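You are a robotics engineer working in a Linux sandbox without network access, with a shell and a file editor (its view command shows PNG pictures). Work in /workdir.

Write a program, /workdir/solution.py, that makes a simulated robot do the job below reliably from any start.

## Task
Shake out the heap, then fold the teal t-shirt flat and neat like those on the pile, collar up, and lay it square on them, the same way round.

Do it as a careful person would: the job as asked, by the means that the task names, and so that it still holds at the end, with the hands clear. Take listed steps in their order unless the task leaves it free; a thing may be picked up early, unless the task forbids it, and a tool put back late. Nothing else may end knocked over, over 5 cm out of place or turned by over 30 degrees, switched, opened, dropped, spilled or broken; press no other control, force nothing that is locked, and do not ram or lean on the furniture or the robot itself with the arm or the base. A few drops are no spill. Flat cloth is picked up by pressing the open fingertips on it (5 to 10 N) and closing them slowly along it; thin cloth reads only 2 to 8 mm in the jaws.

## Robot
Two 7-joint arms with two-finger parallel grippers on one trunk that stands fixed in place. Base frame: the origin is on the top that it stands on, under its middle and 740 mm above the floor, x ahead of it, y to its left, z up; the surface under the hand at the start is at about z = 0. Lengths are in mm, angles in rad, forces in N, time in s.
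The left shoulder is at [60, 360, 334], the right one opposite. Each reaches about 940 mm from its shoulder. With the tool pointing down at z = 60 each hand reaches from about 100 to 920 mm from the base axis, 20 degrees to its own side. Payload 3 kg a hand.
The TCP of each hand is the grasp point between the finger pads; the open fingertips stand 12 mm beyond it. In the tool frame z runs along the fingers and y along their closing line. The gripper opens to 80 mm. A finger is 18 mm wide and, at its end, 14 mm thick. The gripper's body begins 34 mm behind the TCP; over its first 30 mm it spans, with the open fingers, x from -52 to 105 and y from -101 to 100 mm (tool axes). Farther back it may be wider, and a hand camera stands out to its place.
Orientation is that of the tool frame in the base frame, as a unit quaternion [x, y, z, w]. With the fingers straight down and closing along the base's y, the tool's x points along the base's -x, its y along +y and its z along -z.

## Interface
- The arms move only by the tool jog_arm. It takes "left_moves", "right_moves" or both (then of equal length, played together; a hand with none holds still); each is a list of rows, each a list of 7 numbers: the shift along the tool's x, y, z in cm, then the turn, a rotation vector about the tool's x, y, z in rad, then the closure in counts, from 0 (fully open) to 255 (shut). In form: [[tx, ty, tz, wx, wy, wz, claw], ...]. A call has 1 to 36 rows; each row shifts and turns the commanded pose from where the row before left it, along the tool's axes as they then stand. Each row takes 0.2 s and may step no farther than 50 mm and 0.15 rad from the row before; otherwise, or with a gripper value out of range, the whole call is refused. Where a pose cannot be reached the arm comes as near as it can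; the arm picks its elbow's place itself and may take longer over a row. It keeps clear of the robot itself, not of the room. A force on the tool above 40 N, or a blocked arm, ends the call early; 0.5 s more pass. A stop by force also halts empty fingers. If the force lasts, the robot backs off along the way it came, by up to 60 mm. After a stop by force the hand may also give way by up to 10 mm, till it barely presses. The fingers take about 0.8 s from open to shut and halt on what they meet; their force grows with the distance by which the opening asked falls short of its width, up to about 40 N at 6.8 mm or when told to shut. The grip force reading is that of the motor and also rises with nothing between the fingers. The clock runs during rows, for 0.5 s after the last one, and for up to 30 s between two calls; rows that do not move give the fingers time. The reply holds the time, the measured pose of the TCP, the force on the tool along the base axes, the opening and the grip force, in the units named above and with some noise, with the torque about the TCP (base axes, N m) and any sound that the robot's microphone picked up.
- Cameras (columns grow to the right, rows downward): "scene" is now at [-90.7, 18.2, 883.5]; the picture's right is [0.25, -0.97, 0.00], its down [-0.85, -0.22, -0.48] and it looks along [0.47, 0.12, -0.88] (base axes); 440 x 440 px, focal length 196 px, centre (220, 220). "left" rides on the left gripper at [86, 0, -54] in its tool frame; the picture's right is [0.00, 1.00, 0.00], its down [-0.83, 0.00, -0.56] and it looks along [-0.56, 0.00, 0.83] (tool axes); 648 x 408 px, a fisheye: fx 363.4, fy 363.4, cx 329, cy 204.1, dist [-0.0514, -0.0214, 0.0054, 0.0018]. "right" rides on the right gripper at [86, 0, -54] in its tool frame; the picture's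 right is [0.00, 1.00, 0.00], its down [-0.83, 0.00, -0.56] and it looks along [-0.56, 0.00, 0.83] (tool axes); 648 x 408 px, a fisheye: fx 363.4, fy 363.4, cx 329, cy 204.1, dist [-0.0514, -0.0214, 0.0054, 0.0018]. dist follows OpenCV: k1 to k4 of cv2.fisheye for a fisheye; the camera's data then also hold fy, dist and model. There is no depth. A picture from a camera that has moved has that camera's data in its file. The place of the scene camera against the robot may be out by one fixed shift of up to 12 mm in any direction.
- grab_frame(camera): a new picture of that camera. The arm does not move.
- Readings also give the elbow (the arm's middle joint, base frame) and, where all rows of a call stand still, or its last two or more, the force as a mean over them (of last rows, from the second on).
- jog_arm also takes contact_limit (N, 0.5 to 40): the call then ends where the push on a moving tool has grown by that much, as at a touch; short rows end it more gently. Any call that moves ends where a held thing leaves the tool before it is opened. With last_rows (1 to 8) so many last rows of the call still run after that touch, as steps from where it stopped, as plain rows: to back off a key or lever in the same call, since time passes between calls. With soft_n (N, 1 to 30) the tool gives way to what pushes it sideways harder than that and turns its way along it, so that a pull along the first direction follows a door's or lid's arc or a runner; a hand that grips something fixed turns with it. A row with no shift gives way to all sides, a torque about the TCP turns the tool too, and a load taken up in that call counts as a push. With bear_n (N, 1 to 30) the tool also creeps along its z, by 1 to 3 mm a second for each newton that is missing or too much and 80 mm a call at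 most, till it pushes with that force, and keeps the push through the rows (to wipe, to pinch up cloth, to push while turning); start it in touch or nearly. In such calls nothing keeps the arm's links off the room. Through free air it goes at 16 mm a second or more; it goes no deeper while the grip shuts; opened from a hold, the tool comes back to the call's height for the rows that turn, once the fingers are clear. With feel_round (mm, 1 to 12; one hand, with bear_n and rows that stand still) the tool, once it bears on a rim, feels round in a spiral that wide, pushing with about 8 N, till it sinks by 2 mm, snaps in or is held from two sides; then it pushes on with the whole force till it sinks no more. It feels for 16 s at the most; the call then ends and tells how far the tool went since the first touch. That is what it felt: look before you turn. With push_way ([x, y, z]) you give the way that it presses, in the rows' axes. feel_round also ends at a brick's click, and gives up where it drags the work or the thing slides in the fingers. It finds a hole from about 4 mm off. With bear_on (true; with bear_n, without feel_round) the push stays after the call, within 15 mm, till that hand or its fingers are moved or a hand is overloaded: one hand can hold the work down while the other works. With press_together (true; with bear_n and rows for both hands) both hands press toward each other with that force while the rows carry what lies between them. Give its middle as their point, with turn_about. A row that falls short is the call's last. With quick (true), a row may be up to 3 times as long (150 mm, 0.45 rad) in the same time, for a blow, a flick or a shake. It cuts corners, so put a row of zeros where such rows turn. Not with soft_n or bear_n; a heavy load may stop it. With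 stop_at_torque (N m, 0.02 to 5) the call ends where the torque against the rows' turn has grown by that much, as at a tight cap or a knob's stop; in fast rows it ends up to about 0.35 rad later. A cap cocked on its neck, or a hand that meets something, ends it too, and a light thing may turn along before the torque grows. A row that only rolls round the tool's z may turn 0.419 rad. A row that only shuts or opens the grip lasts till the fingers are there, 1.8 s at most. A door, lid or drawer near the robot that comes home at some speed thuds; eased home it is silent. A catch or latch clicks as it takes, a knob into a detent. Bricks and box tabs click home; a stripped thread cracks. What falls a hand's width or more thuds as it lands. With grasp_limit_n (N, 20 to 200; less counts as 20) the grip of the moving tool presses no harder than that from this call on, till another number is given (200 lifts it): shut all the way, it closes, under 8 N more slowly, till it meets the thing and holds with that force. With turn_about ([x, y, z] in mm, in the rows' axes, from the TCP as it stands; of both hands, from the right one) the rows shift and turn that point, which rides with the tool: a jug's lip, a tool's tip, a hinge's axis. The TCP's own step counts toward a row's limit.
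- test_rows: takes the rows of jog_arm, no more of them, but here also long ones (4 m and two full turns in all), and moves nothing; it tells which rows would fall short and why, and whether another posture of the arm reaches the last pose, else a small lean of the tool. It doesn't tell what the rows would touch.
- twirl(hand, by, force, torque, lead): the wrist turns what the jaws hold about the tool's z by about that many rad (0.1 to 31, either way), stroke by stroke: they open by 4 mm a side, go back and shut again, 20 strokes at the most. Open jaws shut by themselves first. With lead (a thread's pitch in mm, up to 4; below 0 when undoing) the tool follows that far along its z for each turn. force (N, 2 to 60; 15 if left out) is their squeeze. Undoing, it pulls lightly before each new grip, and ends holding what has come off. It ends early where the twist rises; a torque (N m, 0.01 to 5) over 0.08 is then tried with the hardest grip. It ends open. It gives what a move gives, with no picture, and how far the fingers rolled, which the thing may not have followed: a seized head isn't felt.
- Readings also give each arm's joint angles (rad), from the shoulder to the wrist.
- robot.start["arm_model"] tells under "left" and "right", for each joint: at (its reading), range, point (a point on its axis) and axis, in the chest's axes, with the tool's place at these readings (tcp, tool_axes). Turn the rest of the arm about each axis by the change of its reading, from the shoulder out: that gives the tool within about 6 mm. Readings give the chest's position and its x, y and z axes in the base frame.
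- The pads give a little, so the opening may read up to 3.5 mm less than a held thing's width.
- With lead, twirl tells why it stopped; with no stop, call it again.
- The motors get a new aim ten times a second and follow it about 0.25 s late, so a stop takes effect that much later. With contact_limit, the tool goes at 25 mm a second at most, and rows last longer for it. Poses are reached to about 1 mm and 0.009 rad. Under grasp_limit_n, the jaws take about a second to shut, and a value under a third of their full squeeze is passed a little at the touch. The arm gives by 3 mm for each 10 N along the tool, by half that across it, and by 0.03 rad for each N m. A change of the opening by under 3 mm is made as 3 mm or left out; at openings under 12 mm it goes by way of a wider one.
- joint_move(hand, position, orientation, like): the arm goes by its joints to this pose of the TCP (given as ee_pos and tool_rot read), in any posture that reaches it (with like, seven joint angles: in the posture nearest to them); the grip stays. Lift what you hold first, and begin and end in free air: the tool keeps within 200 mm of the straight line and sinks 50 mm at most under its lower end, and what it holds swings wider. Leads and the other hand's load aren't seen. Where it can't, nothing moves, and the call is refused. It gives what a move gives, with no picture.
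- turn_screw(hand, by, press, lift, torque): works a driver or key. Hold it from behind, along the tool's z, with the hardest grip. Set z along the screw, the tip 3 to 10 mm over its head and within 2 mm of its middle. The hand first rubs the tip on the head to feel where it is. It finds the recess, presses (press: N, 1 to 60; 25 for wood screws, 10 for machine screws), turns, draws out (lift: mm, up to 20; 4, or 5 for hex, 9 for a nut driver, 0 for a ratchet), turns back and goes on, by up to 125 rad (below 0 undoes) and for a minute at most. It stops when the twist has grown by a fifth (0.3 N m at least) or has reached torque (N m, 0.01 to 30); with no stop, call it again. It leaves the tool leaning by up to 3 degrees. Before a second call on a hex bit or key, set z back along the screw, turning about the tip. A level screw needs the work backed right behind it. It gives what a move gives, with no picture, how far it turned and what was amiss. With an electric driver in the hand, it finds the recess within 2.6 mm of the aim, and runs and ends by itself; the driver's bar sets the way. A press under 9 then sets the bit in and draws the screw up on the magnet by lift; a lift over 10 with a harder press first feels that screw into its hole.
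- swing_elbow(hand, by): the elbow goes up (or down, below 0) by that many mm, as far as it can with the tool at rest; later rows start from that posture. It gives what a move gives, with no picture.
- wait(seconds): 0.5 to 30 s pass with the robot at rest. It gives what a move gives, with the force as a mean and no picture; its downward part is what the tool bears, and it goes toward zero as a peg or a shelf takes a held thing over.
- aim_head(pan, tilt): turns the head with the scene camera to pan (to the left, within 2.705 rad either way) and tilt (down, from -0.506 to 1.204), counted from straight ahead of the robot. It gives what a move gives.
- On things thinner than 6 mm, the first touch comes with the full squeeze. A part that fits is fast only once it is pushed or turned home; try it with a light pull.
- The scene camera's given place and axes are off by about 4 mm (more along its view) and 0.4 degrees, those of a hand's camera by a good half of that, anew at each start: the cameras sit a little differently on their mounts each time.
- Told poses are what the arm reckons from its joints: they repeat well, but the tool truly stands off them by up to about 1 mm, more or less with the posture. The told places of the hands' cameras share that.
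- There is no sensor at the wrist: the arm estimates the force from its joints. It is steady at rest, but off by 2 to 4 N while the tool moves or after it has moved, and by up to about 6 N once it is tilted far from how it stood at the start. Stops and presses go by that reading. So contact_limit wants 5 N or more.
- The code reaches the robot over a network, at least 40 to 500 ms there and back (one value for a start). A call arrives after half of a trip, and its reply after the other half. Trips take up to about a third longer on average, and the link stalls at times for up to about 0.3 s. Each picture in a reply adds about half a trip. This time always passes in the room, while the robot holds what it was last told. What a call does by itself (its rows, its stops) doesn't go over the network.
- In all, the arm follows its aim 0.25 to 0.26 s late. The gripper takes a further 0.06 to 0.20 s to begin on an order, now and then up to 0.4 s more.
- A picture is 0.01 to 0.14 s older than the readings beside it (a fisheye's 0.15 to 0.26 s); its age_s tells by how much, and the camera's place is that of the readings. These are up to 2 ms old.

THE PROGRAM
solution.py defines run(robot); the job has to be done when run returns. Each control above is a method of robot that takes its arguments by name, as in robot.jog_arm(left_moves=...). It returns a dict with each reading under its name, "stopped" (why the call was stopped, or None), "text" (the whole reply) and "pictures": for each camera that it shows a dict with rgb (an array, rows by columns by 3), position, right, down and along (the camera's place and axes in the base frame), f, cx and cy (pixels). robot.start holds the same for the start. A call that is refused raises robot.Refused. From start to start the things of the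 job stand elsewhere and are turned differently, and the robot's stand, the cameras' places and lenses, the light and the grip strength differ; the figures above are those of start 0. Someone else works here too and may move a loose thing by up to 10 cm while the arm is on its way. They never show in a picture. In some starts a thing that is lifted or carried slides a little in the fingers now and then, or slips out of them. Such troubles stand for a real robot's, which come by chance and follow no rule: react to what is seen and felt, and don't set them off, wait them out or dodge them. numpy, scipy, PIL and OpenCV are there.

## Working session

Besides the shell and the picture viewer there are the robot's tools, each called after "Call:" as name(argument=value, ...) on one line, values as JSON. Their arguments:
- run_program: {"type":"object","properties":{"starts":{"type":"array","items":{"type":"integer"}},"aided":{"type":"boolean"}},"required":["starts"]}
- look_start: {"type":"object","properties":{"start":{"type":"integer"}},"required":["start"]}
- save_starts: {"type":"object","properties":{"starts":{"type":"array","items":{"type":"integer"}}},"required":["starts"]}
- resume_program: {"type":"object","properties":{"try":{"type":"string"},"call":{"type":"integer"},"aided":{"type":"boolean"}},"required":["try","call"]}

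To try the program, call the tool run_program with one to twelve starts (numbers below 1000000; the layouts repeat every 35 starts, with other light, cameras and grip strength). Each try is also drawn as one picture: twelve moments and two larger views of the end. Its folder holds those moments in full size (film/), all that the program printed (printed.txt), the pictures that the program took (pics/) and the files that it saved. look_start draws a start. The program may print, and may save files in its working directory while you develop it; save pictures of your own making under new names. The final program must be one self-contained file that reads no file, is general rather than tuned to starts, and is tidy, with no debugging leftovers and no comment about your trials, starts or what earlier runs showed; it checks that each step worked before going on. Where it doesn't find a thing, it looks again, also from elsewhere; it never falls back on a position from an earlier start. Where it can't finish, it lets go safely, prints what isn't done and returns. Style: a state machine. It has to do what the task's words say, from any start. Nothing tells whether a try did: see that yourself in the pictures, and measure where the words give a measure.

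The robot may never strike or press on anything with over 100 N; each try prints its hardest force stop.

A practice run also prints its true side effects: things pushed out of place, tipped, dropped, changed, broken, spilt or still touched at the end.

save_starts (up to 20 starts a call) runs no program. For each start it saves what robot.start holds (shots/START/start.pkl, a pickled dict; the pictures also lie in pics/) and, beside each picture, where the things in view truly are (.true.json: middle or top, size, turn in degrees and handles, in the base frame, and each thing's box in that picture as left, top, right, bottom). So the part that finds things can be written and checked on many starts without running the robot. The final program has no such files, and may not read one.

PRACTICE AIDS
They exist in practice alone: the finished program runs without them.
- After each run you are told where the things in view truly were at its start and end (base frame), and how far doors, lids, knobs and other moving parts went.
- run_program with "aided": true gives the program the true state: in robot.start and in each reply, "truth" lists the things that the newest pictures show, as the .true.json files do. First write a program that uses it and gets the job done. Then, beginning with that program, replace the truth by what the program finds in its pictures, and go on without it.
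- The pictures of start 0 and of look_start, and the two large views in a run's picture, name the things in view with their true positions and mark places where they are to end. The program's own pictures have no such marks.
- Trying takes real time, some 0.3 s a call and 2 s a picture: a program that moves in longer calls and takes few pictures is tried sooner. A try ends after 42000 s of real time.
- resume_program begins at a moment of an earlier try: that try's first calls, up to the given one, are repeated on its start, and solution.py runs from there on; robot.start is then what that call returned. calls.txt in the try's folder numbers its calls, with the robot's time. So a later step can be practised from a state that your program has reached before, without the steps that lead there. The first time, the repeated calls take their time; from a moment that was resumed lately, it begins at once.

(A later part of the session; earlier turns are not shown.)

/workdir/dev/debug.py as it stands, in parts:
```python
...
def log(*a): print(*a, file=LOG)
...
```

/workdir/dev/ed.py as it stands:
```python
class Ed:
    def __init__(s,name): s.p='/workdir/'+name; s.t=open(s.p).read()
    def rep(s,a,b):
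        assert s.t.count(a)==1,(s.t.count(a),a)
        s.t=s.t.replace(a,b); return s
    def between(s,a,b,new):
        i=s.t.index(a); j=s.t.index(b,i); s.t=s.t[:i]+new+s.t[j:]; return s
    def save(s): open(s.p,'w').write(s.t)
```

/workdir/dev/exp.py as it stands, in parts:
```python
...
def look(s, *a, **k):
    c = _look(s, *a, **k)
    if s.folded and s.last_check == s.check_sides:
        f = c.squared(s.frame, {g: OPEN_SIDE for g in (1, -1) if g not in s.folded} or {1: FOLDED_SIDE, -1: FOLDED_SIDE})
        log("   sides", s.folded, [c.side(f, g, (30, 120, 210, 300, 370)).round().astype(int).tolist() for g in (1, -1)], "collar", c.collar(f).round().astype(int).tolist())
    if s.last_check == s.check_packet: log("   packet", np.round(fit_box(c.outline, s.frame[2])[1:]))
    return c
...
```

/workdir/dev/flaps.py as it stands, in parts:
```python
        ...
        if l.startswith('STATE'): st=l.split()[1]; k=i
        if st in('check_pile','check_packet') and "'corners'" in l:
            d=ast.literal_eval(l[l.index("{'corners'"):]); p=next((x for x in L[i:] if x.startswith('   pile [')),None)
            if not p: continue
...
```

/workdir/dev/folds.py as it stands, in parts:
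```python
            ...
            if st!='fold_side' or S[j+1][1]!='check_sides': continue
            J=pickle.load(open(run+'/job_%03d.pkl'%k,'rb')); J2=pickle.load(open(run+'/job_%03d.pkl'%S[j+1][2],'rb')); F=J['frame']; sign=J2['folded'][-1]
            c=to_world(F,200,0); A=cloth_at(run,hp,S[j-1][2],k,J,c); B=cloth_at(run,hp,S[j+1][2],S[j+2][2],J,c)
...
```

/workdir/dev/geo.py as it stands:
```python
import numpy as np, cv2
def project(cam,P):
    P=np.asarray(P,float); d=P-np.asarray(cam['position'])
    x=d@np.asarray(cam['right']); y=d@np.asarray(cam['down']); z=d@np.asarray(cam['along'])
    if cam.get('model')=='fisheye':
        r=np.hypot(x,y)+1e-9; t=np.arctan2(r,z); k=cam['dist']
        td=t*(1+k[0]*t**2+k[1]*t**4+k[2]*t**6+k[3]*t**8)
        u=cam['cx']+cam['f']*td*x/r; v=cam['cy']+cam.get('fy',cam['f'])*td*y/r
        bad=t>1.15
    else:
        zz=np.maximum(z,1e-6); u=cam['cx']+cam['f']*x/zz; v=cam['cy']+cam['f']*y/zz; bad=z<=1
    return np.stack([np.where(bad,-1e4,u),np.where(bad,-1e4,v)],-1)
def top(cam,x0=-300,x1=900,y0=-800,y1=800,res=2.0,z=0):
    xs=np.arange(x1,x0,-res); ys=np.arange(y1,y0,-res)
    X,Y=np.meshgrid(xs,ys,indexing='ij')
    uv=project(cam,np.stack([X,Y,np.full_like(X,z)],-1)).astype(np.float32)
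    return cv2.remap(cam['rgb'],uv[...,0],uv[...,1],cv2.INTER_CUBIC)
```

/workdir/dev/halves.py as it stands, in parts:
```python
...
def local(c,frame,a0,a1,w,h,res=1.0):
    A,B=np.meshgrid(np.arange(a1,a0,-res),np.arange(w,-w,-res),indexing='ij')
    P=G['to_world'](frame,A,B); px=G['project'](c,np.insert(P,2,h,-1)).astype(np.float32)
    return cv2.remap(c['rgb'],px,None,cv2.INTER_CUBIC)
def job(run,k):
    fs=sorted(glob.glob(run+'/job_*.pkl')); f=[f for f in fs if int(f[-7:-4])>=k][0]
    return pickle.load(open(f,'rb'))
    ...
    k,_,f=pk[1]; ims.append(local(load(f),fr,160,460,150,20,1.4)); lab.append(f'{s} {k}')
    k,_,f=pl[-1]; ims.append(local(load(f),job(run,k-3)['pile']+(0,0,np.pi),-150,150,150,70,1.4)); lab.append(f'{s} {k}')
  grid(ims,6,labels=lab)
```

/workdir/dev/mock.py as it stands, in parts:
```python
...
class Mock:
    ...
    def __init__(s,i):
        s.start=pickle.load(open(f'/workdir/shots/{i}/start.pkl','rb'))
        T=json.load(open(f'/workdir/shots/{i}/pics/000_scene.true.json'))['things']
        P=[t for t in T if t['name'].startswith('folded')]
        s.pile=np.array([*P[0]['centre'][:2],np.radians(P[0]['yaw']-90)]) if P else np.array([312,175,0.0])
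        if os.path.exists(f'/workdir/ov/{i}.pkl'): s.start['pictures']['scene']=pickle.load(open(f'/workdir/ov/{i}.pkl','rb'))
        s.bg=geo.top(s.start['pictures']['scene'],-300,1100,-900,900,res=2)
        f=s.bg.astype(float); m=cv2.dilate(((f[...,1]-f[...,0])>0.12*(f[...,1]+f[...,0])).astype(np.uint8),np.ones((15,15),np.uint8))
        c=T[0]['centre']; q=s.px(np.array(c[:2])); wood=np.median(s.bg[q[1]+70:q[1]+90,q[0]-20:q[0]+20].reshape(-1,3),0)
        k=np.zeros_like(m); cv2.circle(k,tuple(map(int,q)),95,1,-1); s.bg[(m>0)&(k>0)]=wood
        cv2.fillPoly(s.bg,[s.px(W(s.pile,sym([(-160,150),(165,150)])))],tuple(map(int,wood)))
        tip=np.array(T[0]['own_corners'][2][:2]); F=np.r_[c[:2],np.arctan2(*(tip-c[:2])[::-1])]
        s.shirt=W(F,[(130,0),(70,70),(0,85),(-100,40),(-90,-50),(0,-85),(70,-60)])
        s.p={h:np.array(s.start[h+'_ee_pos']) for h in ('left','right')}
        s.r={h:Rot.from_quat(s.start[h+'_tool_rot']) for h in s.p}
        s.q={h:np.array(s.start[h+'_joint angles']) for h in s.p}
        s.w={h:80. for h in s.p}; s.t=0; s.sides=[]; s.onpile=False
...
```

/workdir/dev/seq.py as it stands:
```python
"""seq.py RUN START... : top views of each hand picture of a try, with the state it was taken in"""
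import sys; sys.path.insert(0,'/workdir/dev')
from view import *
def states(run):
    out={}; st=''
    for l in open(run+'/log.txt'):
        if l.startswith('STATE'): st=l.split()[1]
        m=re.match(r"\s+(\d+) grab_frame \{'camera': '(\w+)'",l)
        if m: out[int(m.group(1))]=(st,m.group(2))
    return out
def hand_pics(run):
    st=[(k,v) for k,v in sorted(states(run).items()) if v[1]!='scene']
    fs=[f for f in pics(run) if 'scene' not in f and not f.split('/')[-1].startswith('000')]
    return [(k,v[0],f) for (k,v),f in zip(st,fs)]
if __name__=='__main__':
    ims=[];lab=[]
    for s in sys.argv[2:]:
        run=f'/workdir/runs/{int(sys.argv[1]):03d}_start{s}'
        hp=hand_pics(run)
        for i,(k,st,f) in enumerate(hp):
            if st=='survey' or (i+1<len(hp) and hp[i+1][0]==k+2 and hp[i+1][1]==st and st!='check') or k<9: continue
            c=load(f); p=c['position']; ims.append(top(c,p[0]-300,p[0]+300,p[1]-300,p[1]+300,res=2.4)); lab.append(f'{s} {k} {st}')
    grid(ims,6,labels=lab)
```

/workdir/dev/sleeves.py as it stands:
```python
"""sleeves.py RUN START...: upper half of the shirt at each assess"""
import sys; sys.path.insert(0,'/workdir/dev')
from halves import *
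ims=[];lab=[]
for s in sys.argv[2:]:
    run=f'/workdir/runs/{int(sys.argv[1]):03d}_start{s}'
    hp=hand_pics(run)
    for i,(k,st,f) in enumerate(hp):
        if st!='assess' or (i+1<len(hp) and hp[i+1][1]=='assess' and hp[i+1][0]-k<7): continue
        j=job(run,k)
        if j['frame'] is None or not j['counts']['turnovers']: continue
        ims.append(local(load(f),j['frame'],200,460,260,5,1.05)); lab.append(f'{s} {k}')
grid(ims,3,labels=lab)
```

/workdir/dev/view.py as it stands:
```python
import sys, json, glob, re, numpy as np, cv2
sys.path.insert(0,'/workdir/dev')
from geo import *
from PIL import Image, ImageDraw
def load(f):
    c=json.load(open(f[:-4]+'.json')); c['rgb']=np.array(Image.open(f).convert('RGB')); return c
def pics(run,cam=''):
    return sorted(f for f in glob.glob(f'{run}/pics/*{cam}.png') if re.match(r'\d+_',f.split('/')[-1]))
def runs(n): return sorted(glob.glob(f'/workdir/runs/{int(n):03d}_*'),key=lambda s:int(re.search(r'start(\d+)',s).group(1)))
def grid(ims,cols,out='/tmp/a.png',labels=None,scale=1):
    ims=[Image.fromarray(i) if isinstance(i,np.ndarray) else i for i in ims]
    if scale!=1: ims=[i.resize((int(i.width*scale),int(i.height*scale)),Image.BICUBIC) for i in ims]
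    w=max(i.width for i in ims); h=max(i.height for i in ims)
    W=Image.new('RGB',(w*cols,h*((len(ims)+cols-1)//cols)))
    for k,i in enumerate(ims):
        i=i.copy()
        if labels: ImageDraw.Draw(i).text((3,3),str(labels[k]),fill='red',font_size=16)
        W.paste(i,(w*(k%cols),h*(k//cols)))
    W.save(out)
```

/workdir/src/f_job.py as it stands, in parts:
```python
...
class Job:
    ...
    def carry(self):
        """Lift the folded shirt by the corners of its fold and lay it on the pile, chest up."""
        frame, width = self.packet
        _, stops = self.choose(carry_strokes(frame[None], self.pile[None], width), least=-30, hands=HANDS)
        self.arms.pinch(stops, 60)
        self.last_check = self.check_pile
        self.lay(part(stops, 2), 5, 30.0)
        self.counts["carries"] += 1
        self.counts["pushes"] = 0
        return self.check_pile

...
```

View /tmp/ends.png

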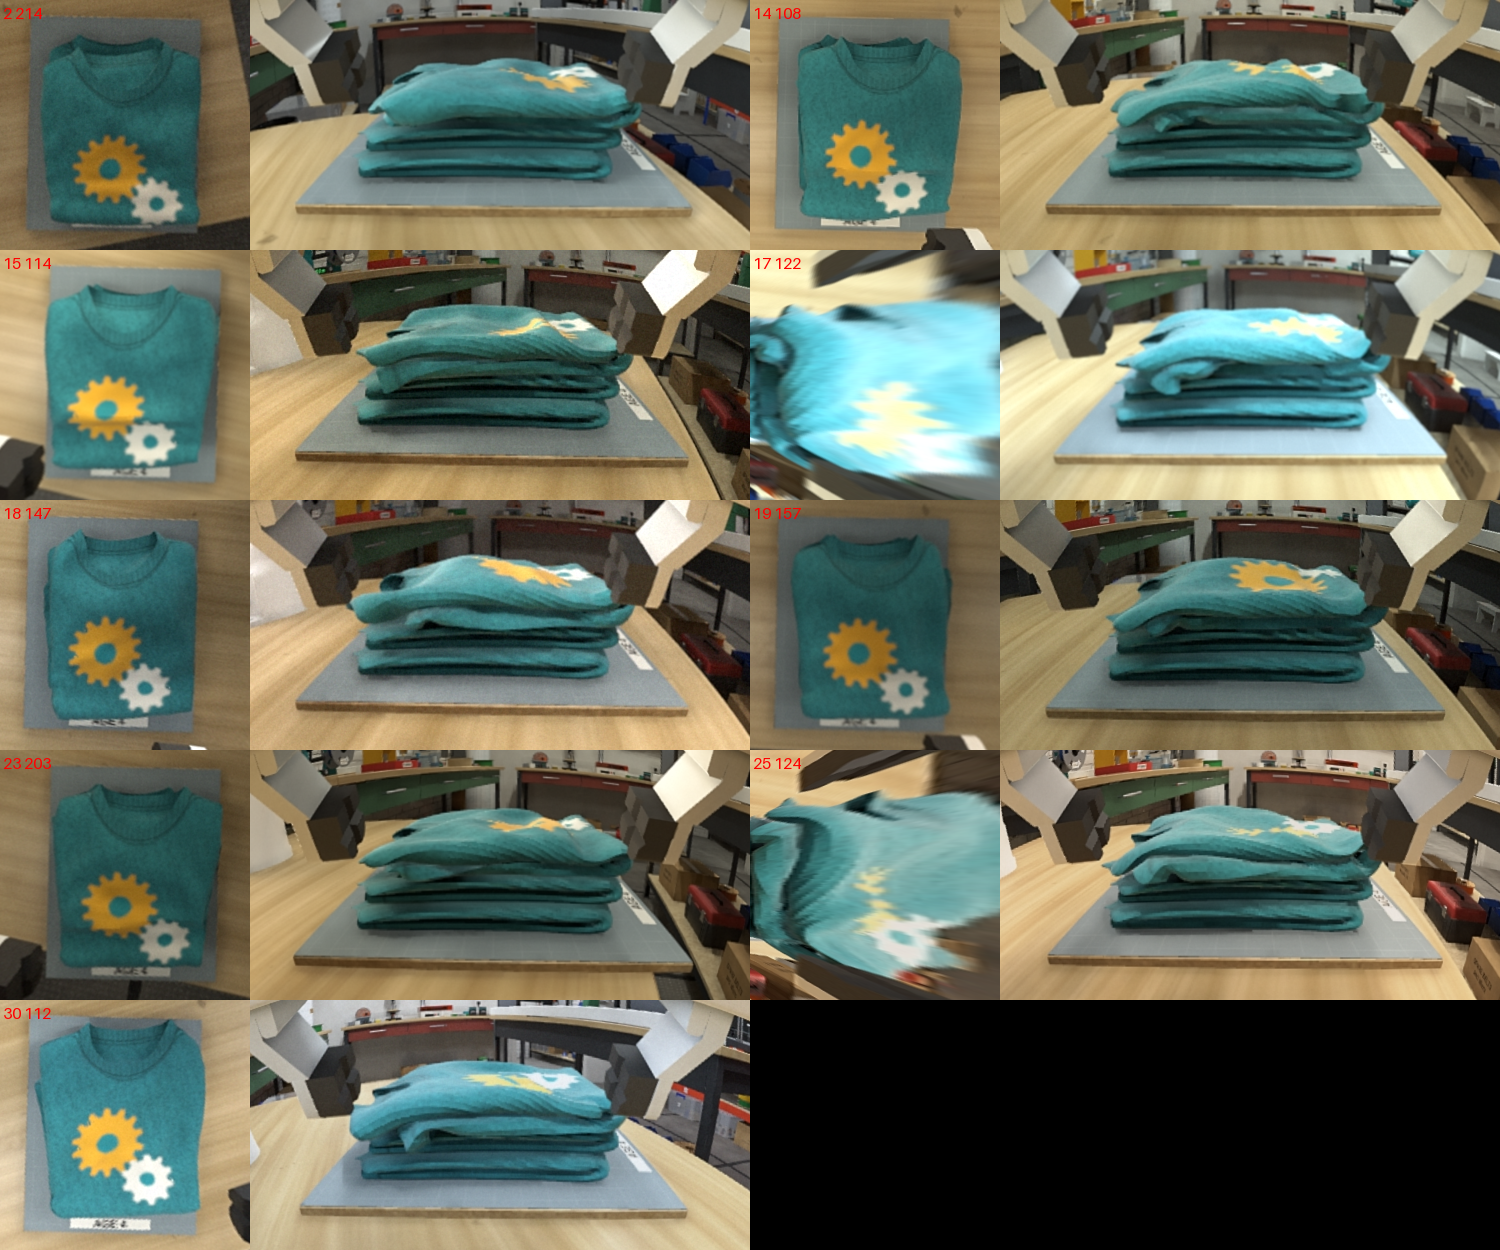

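View /tmp/sl.png

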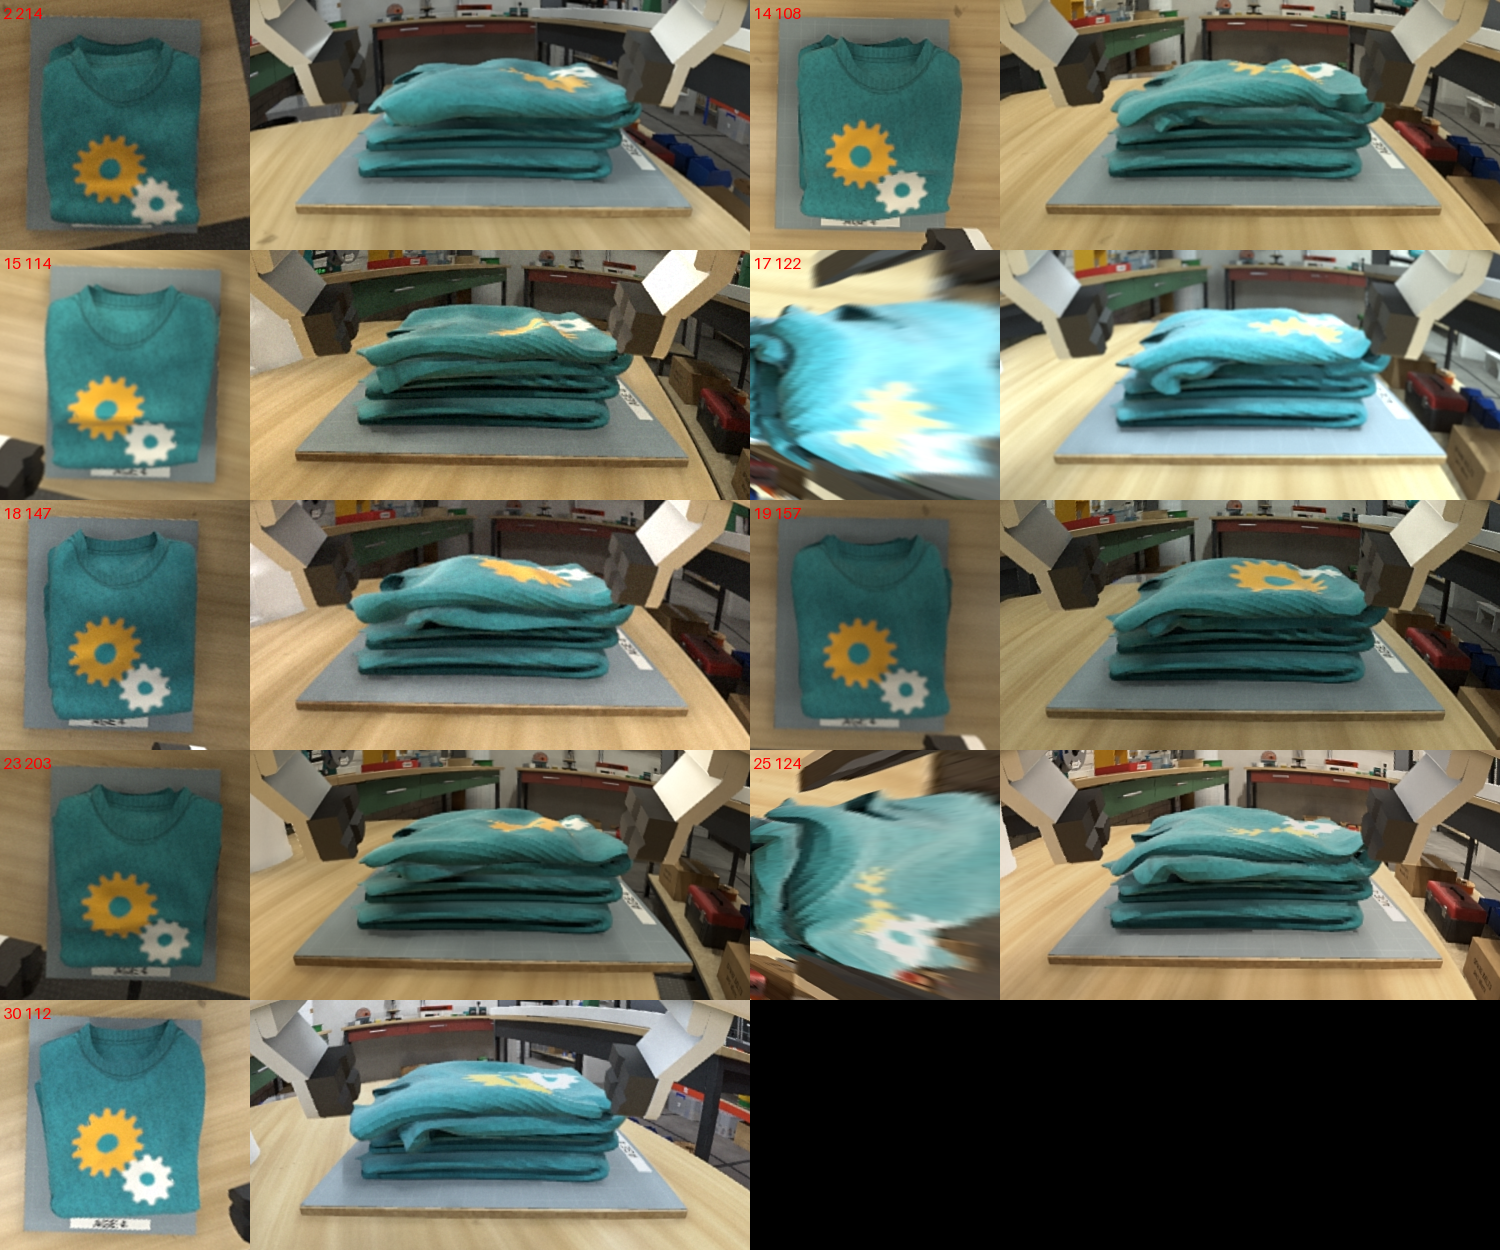

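```bash
cd /workdir && python3 - <<'E'
import sys; sys.path.insert(0,'dev')
from ed import Ed
e=Ed('dev/halves.py'); e.rep("f=[f for f in fs if int(f[-7:-4])>=k][0]","f=([f for f in fs if int(f[-7:-4])>=k]+fs[-1:])[0]"); e.save()
E
python3 dev/sleeves.py 22 16 27 29; cp /tmp/a.png /tmp/sl.png
```

```text
(no output)
```

View /tmp/sl.png

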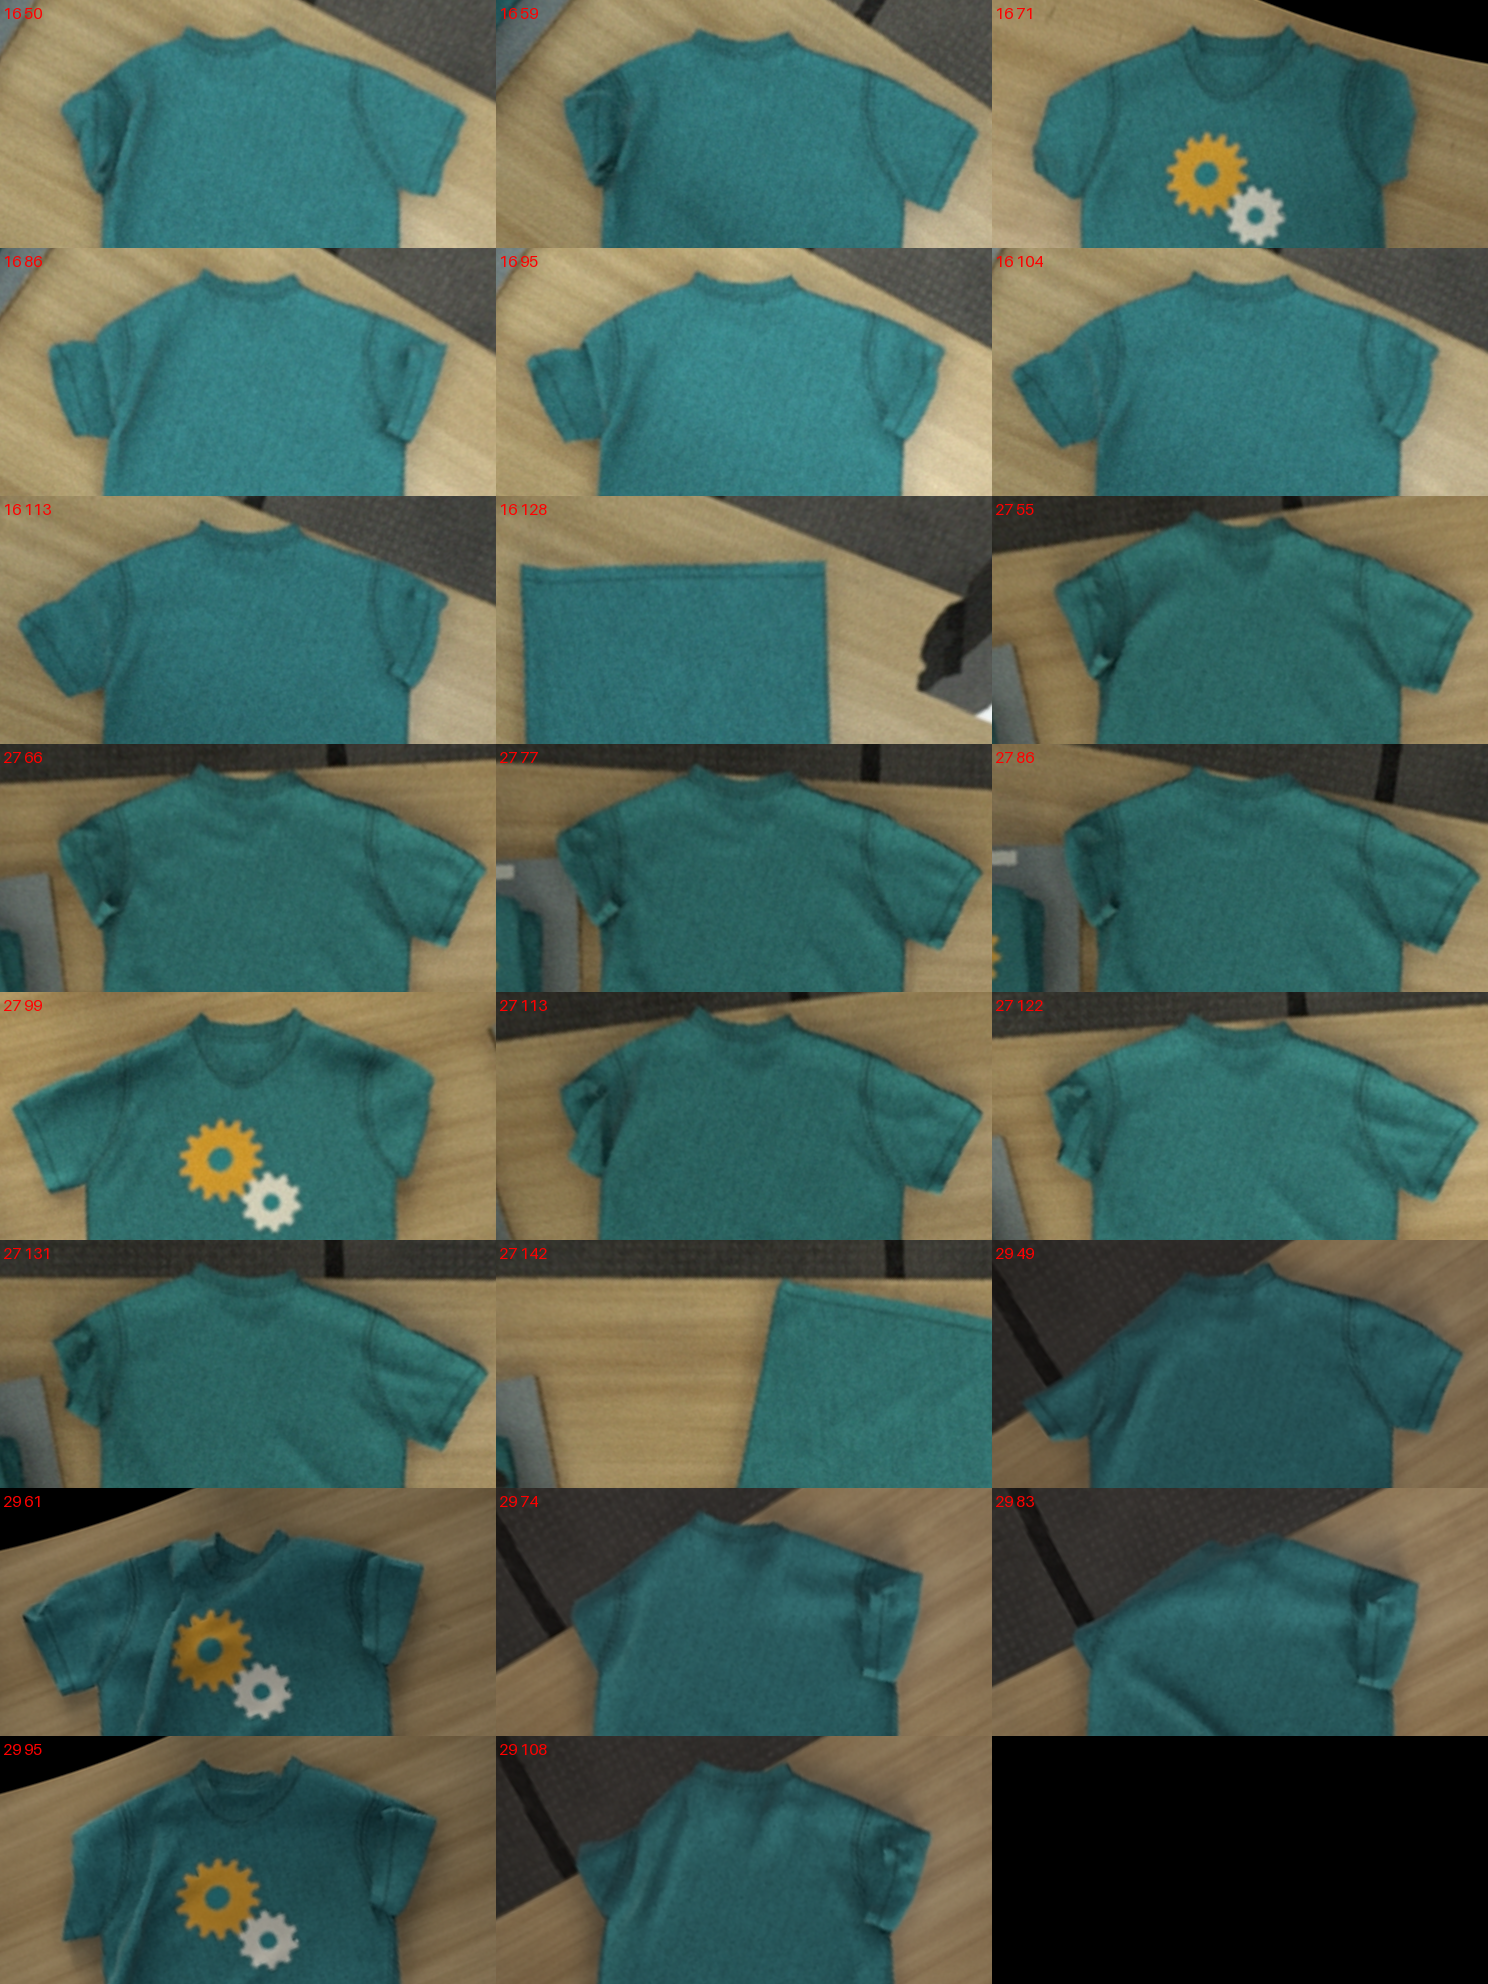

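```bash
cd /workdir && cat > dev/firsts.py <<'E'
"""firsts.py RUN: the shirt after each spread and after the first turn-over, in its own frame"""
import sys; sys.path.insert(0,'/workdir/dev')
from halves import *
ims=[];lab=[]
for run in runs(sys.argv[1]):
    s=run.split('start')[1]
    if sys.argv[2:] and s not in sys.argv[2:]: continue
    hp=hand_pics(run); seen=set()
    for i,(k,st,f) in enumerate(hp):
        if st!='assess' or (i+1<len(hp) and hp[i+1][1]=='assess' and hp[i+1][0]-k<7): continue
        j=job(run,k); t=j['counts']['turnovers']
        if t==0: seen=set()
        if t>1 or t in seen or j['frame'] is None: continue
        seen.add(t)
        ims.append(local(load(f),j['frame'],-30,470,260,5,2.1)); lab.append(f'{s} {k} T{t}')
grid(ims,6,labels=lab)
E
python3 dev/firsts.py 22; grep -E "^STATE|hold|chose|search" runs/022_start19/log.txt | sed -n 8,36p | cut -c1-200
```

```text
STATE take_far_tip call 15 t 54.7 real 746
   hold [37.99] {'left': array([422.4 ,  67.89,  18.  ,   0.07,   0.  ,   0.  ]), 'right': array([ 421.5, -264.1,  132.8,    0. ,    0. ,    0. ])}
STATE spread call 21 t 71.7 real 1151
   search [577.56  40.07   3.64] 27.1 cpu 0.8
   hold [32.13] {'left': array([461.95, 150.58, 323.  ,   0.3 ,   0.  ,   0.  ]), 'right': array([ 543.48, -211.4 ,  323.  ,    3.37,    0.  ,    0.  ])}
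STATE assess call 30 t 87.4 real 1563
STATE turn_over call 33 t 95.3 real 1573
   chose [232.49  55.04  -0.58] 16.3 {'left': array([490.29,  78.55,  16.  ,  -1.28,   0.  ,   0.  ]), 'right': array([ 590.21, -186.64,   16.  ,    1.86,    0.2 ,    0.  ])}
STATE assess call 42 t 142.4 real 2234
STATE turn_over call 47 t 149.9 real 2241
   search [622.2   69.41   3.46] 23.1 cpu 6.3
   hold [25.75] {'left': array([323.09, 144.52,  16.  ,  -2.07,   0.  ,   0.  ]), 'right': array([178.41, -88.86,  16.  ,   1.07,   0.2 ,   0.  ])}
STATE assess call 57 t 193.7 real 2780
STATE turn_over call 59 t 197.7 real 2784
   chose [257.61  34.86  -0.55] 16.3 {'left': array([582.76, 209.57,  16.  ,  -1.3 ,   0.  ,   0.  ]), 'right': array([665.4 , -61.41,  16.  ,   1.84,   0.2 ,   0.  ])}
STATE assess call 68 t 240.2 real 3389
   hold [22.19] {'left': array([512.09, -23.29, 150.  ,  -2.08,   0.  ,   0.  ]), 'right': array([ 442.47, -149.34,  150.  ,    1.07,   -0.2 ,    0.  ])}
   hold [24.61] {'left': array([286.84,  94.25,  16.  ,  -2.08,  -0.  ,  -0.  ]), 'right': array([223.03, -21.3 ,  16.  ,   1.07,  -0.  ,  -0.  ])}
   hold [37.66] {'left': array([329.02, 162.35,  16.  ,  -0.5 ,   0.  ,   0.  ]), 'right': array([634.16,  61.23,  16.  ,  -0.5 ,   0.  ,   0.  ])}
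   hold [32.48] {'left': array([187.85, -93.26,  16.  ,  -3.65,  -0.32,  -0.  ]), 'right': array([ 435.94, -297.68,   16.  ,   -0.5 ,    0.  ,    0.  ])}
STATE draw_sleeve call 72 t 246.3 real 3396
   hold [39.53] {'left': array([612.56,  52.44,  16.  ,  -0.5 ,   0.  ,   0.  ])}
STATE assess call 79 t 263.8 real 3614
   hold [19.89] {'left': array([537.2 ,  -6.25, 150.  ,  -2.06,   0.  ,   0.  ]), 'right': array([ 469.62, -133.41,  150.  ,    1.08,   -0.15,    0.  ])}
   hold [29.04] {'left': array([310.1 , 107.65,  16.  ,  -2.06,  -0.  ,  -0.  ]), 'right': array([248.15,  -8.91,  16.  ,   1.08,  -0.03,   0.  ])}
   hold [37.73] {'left': array([351.17, 176.42,  16.  ,  -0.49,   0.  ,   0.  ]), 'right': array([657.9 ,  80.22,  16.  ,  -0.49,   0.  ,   0.  ])}
   hold [35.11] {'left': array([214.14, -81.43,  16.  ,  -0.49,   0.2 ,   0.  ]), 'right': array([ 465.49, -281.83,   16.  ,   -0.49,    0.  ,    0.  ])}
STATE draw_sleeve call 81 t 267.8 real 3619
   hold [39.56] {'left': array([636.76,  78.86,  16.  ,  -0.49,   0.  ,   0.  ])}
```

View /tmp/a.png

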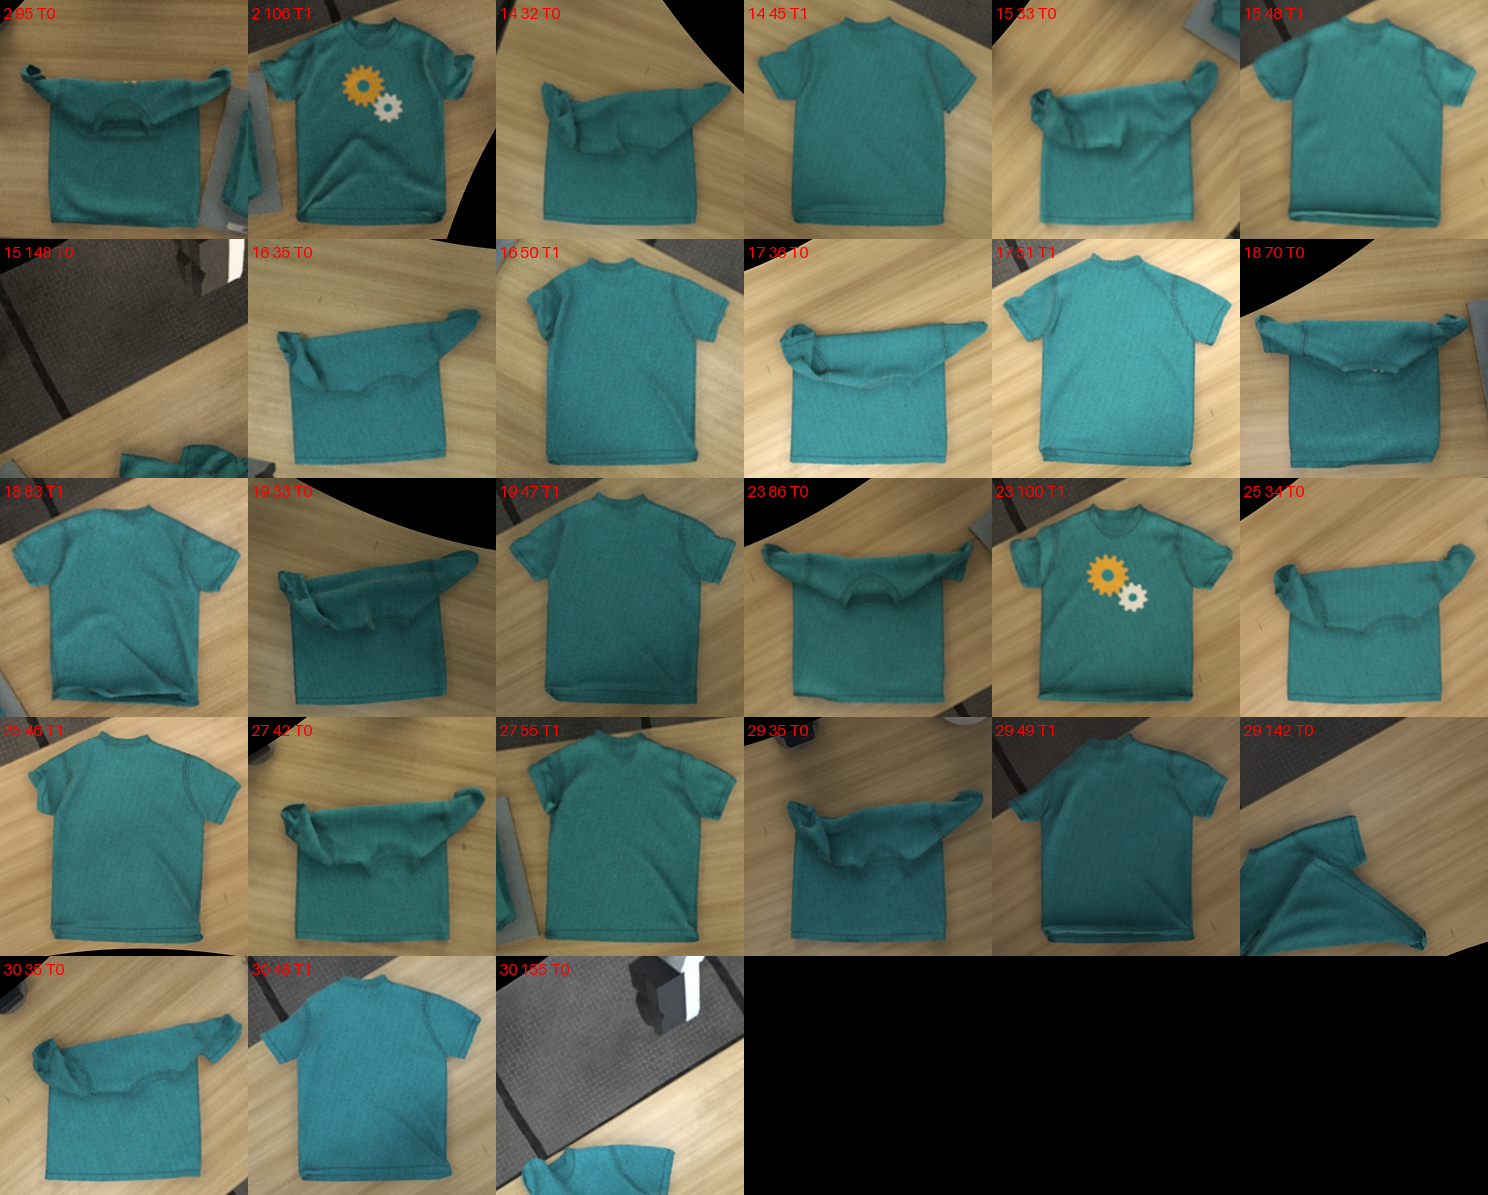

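```bash
cd /workdir && cat > dev/skew.py <<'E'
"""skew.py RUN...: true neck and corners in the packet's frame before the carry and in the pile's frame after"""
import sys; sys.path.insert(0,'/workdir/dev')
from view import runs
import re,ast,numpy as np,glob,pickle
np.set_printoptions(precision=0,suppress=True,linewidth=200)
def loc(P,q):
    R=np.array([[np.cos(P[2]),np.sin(P[2])],[-np.sin(P[2]),np.cos(P[2])]]); return (np.array(q)[:,:2]-P[:2])@R.T
def order(c):
    c=c[np.argsort(-c[:,0])]; return np.r_[c[:2][np.argsort(c[:2,1])],c[2:][np.argsort(c[2:,1])]]
for n in sys.argv[1:]:
 for run in runs(n):
    L=open(run+'/log.txt').read().split('\n'); st=''; pk=None; seen=None; J=None
    for i,l in enumerate(L):
        if l.startswith('STATE'):
            st=l.split()[1]; k=i
            if st=='carry':
                try: J=pickle.load(open(run+'/job_%03d.pkl'%int(l.split()[3]),'rb'))
                except Exception: J=None
        if st in('check_pile','check_packet') and "'corners'" in l:
            d=ast.literal_eval(l[l.index("{'corners'"):])
            if st=='check_packet': pk=d
            elif seen!=k and J and 'neck' in d:
                seen=k; F=J['packet'][0]; P=J['pile']
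                b=lambda q:loc(F,q)*(-1,1)+(108,0)
                r=lambda a:' '.join('%4d,%4d'%tuple(p) for p in a)
                print(n,'%3s'%run.split('start')[1],'neck',r(b([pk['neck']])),'->',r(loc(P,[d['neck']])),'| cor',r(order(b(pk['corners']))),'->',r(order(loc(P,d['corners']))),'| hem',b(pk['own_corners'])[:2,1],loc(P,d['own_corners'])[:2,1],'turn %.2f'%(P[2]-F[2]))
E
python3 dev/skew.py 17 18 19 21 22; python3 - <<'E'
import json,glob
f=sorted(glob.glob('/workdir/shots/0/pics/*scene*.true.json'))[0]
for t in json.load(open(f)) if isinstance(json.load(open(f)),list) else json.load(open(f)).values(): print(str(t)[:900])
E
```

```text
18   0 neck  -86, -13 ->  -85,  -7 | cor  104, -88  101,  83 -115, -58 -103,  76 ->  109, -82  116,  82  -80, -88  -65,  99 | hem [-23.  34.] [-49.  57.] turn -0.10
18   1 neck -100,  -1 ->  -98,   5 | cor   91, -88   95,  93 -105, -75  -91,  82 ->  106, -86  115,  90  -80,-101  -87,  92 | hem [-48.  54.] [-72.  82.] turn -0.24
18   3 neck  -95,  -1 ->  -88,  -3 | cor   99, -85   97,  96 -100, -69  -94,  90 ->  109, -90  118,  91  -78, -89  -80,  81 | hem [-11.  91.] [-29. 118.] turn 0.29
18   4 neck  -98,   7 ->  -91,   1 | cor   95, -91   98,  93 -106, -66  -95,  85 ->  108, -80  114,  89  -68,-105  -85, 110 | hem [-23.  27.] [-62.  82.] turn 0.24
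18   5 neck -101,   3 ->  -98,   3 | cor   99, -86  102,  87 -112, -59  -95,  92 ->  102, -92  111,  89  -81,-101  -91, 101 | hem [-20.  62.] [-74. 102.] turn 0.60
18   9 neck  -93,   1 ->  -92,  16 | cor   98, -88   96,  95 -105, -68  -78,  88 ->  111, -84  114,  87  -75, -81  -79,  92 | hem [-23.  27.] [-59.  43.] turn 0.11
18  12 neck -103,   7 ->  -99,   4 | cor   99, -90  101,  90  -87, -87  -86,  93 ->  111, -83  116,  88  -89, -96  -81, 101 | hem [-10.  20.] [-50.  28.] turn 0.89
18  26 neck  -92,  -5 ->  -88, -11 | cor  104, -86   96,  95  -71,-103  -76,  95 ->  112, -83  113,  92  -83, -87  -81,  85 | hem [-14.  74.] [-22.  89.] turn -0.23
19   6 neck  -95,  15 ->  -89,   9 | cor   99, -87  105,  86  -78, -91 -103,  81 ->  109, -81  116,  85  -81, -90  -89,  87 | hem [-9. 33.] [-28.  52.] turn 0.49
19   8 neck  -92,   9 ->  -89,  10 | cor  103, -86  101,  97 -105, -77  -95,  92 ->  109, -84  113,  91  -73, -85  -85,  99 | hem [-34.  38.] [-49.  45.] turn 0.40
19  13 neck  -99,   3 ->  -92,  12 | cor  102, -75   98,  86  -84, -85  -76,  94 ->  120, -70  108,  81  -84, -68  -93,  80 | hem [-27.  59.] [-39.  60.] turn 0.70
19  20 neck  -94,  -4 ->  -90,   9 | cor  100, -87   98,  84 -107, -70  -93,  69 ->  111, -83  112,  81  -69,-109  -69, 106 | hem [-21.  11.] [-65.  90.] turn -0.16
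19  21 neck -101,   3 ->  -98,  -1 | cor   93, -86  101,  86  -92, -88 -103,  74 ->  111, -85  108,  86  -74,-111  -76,  93 | hem [-31.  26.] [-94.  48.] turn 0.04
19  22 neck  -97,  10 ->  -88,   6 | cor   92, -87  104,  85  -78, -93 -100,  86 ->  111, -80  114,  84  -78, -88  -87,  91 | hem [-19.  23.] [-33.  48.] turn 0.62
19  24 neck  -97,   5 ->  -93,  -3 | cor   94, -80  105,  85 -100, -82 -106,  83 ->  109, -76  112,  81  -87, -80  -86,  87 | hem [-24.  28.] [-14.  65.] turn 0.54
19  28 neck  -98,   4 ->  -87,  -7 | cor  101, -85   99,  87 -103, -80 -100,  79 ->  115, -84  115,  85  -73, -96  -77,  92 | hem [-21.  27.] [-32.  70.] turn -0.10
22   2 neck  -84,   6 ->  -88,  -1 | cor  102, -89  111,  86 -115, -71  -98,  84 ->  110, -85  111,  85  -72, -97  -82,  87 | hem [-14.  50.] [-57.  34.] turn 0.11
22  14 neck  -94,   0 ->  -95,  13 | cor   97, -86  101,  84 -101, -83  -78,  83 ->  107, -86  100,  88  -87, -86  -82, 101 | hem [-26.  17.] [-33.  69.] turn -0.47
22  15 neck  -93,   1 ->  -97,   4 | cor  101, -88   93,  85 -108, -73  -87,  89 ->  106, -84  103,  87  -85, -92  -85, 103 | hem [-16.  30.] [-48. 113.] turn 0.73
22  17 neck  -92,   0 ->  -89, -14 | cor   99, -82  104,  83 -109, -75  -87,  84 ->  112, -75  108,  83  -73,-101  -85,  82 | hem [-27.  37.] [-84.  40.] turn 0.56
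22  18 neck -102, -11 -> -104,  -7 | cor  101, -90   97,  82  -99, -79  -93,  74 ->  111, -80  103,  78  -96, -79  -95,  88 | hem [-38.  16.] [-39.  51.] turn 0.61
22  19 neck  -99,   7 ->  -97,   2 | cor   93, -91  100,  89 -100, -76  -93,  83 ->  108, -88  107,  88  -86, -96  -93,  78 | hem [-18.  40.] [-56.  50.] turn 0.53
22  23 neck  -97,  18 ->  -99,  18 | cor   96, -81   94,  94 -109, -71 -103,  86 ->  103, -79  110,  89  -93, -81  -86, 117 | hem [-36.  36.] [-50.  97.] turn 0.74
22  25 neck -102,   2 -> -104,   3 | cor   97, -90   90,  93  -90, -86  -88,  90 ->  101, -85  106,  84  -96, -76  -96,  97 | hem [-28.  24.] [-48.  63.] turn 0.53
22  30 neck -110,  12 -> -117,   9 | cor  104, -87   92,  89  -89, -89 -120,  67 ->   99, -86   96,  88  -96, -99 -131,  60 | hem [-54.  24.] [-54.  76.] turn 0.25
0.0
[{'name': 'teal t-shirt', 'centre': [414.0, 112.0, 32.0], 'corners': [[525.0, 94.0, 4.0], [333.0, 210.0, 8.0], [306.0, 124.0, 2.0], [512.0, 39.0, 4.0]], 'top_z': 111.0, 'own_corners': [[488.0, 140.0, 1.0], [422.0, 111.0, 1.0], [337.0, 191.0, 1.0], [489.0, 55.0, 1.0]], 'lies_open': 0.21, 'neck': [327.0, 108.0, 5.0], 'box': [206, 195, 246, 232]}, {'name': 'folded teal t-shirt', 'centre': [520.0, 489.0, 40.0], 'size': [189.0, 229.0, 21.0], 'yaw': 100.0, 'tilt': 0, 'foot_top_z': [30.0, 51.0], 'box': [146, 163, 185, 195]}, {'name': 'folded teal t-shirt', 'centre': [509.0, 477.0, 19.0], 'size': [189.0, 229.0, 21.0], 'yaw': 98.0, 'tilt': 0, 'foot_top_z': [7.0, 31.0], 'box': [148, 168, 187, 199]}, {'name': 'shirt board', 'centre': [528.0, 486.0, 5.0], 'size': [240.0, 300.0, 9.0], 'yaw': 99.0, 'tilt': 0, 'foot_top_z': [0.0, 9.0], 'box': [141, 160, 195, 206]}]
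```

```bash
cd /workdir && sed -i 's/k,_,f=pl\[-1\]; ims.append/k,_,f=pl[0]; ims.append/' dev/halves.py && python3 dev/halves.py 22
```

```text
(no output)
```

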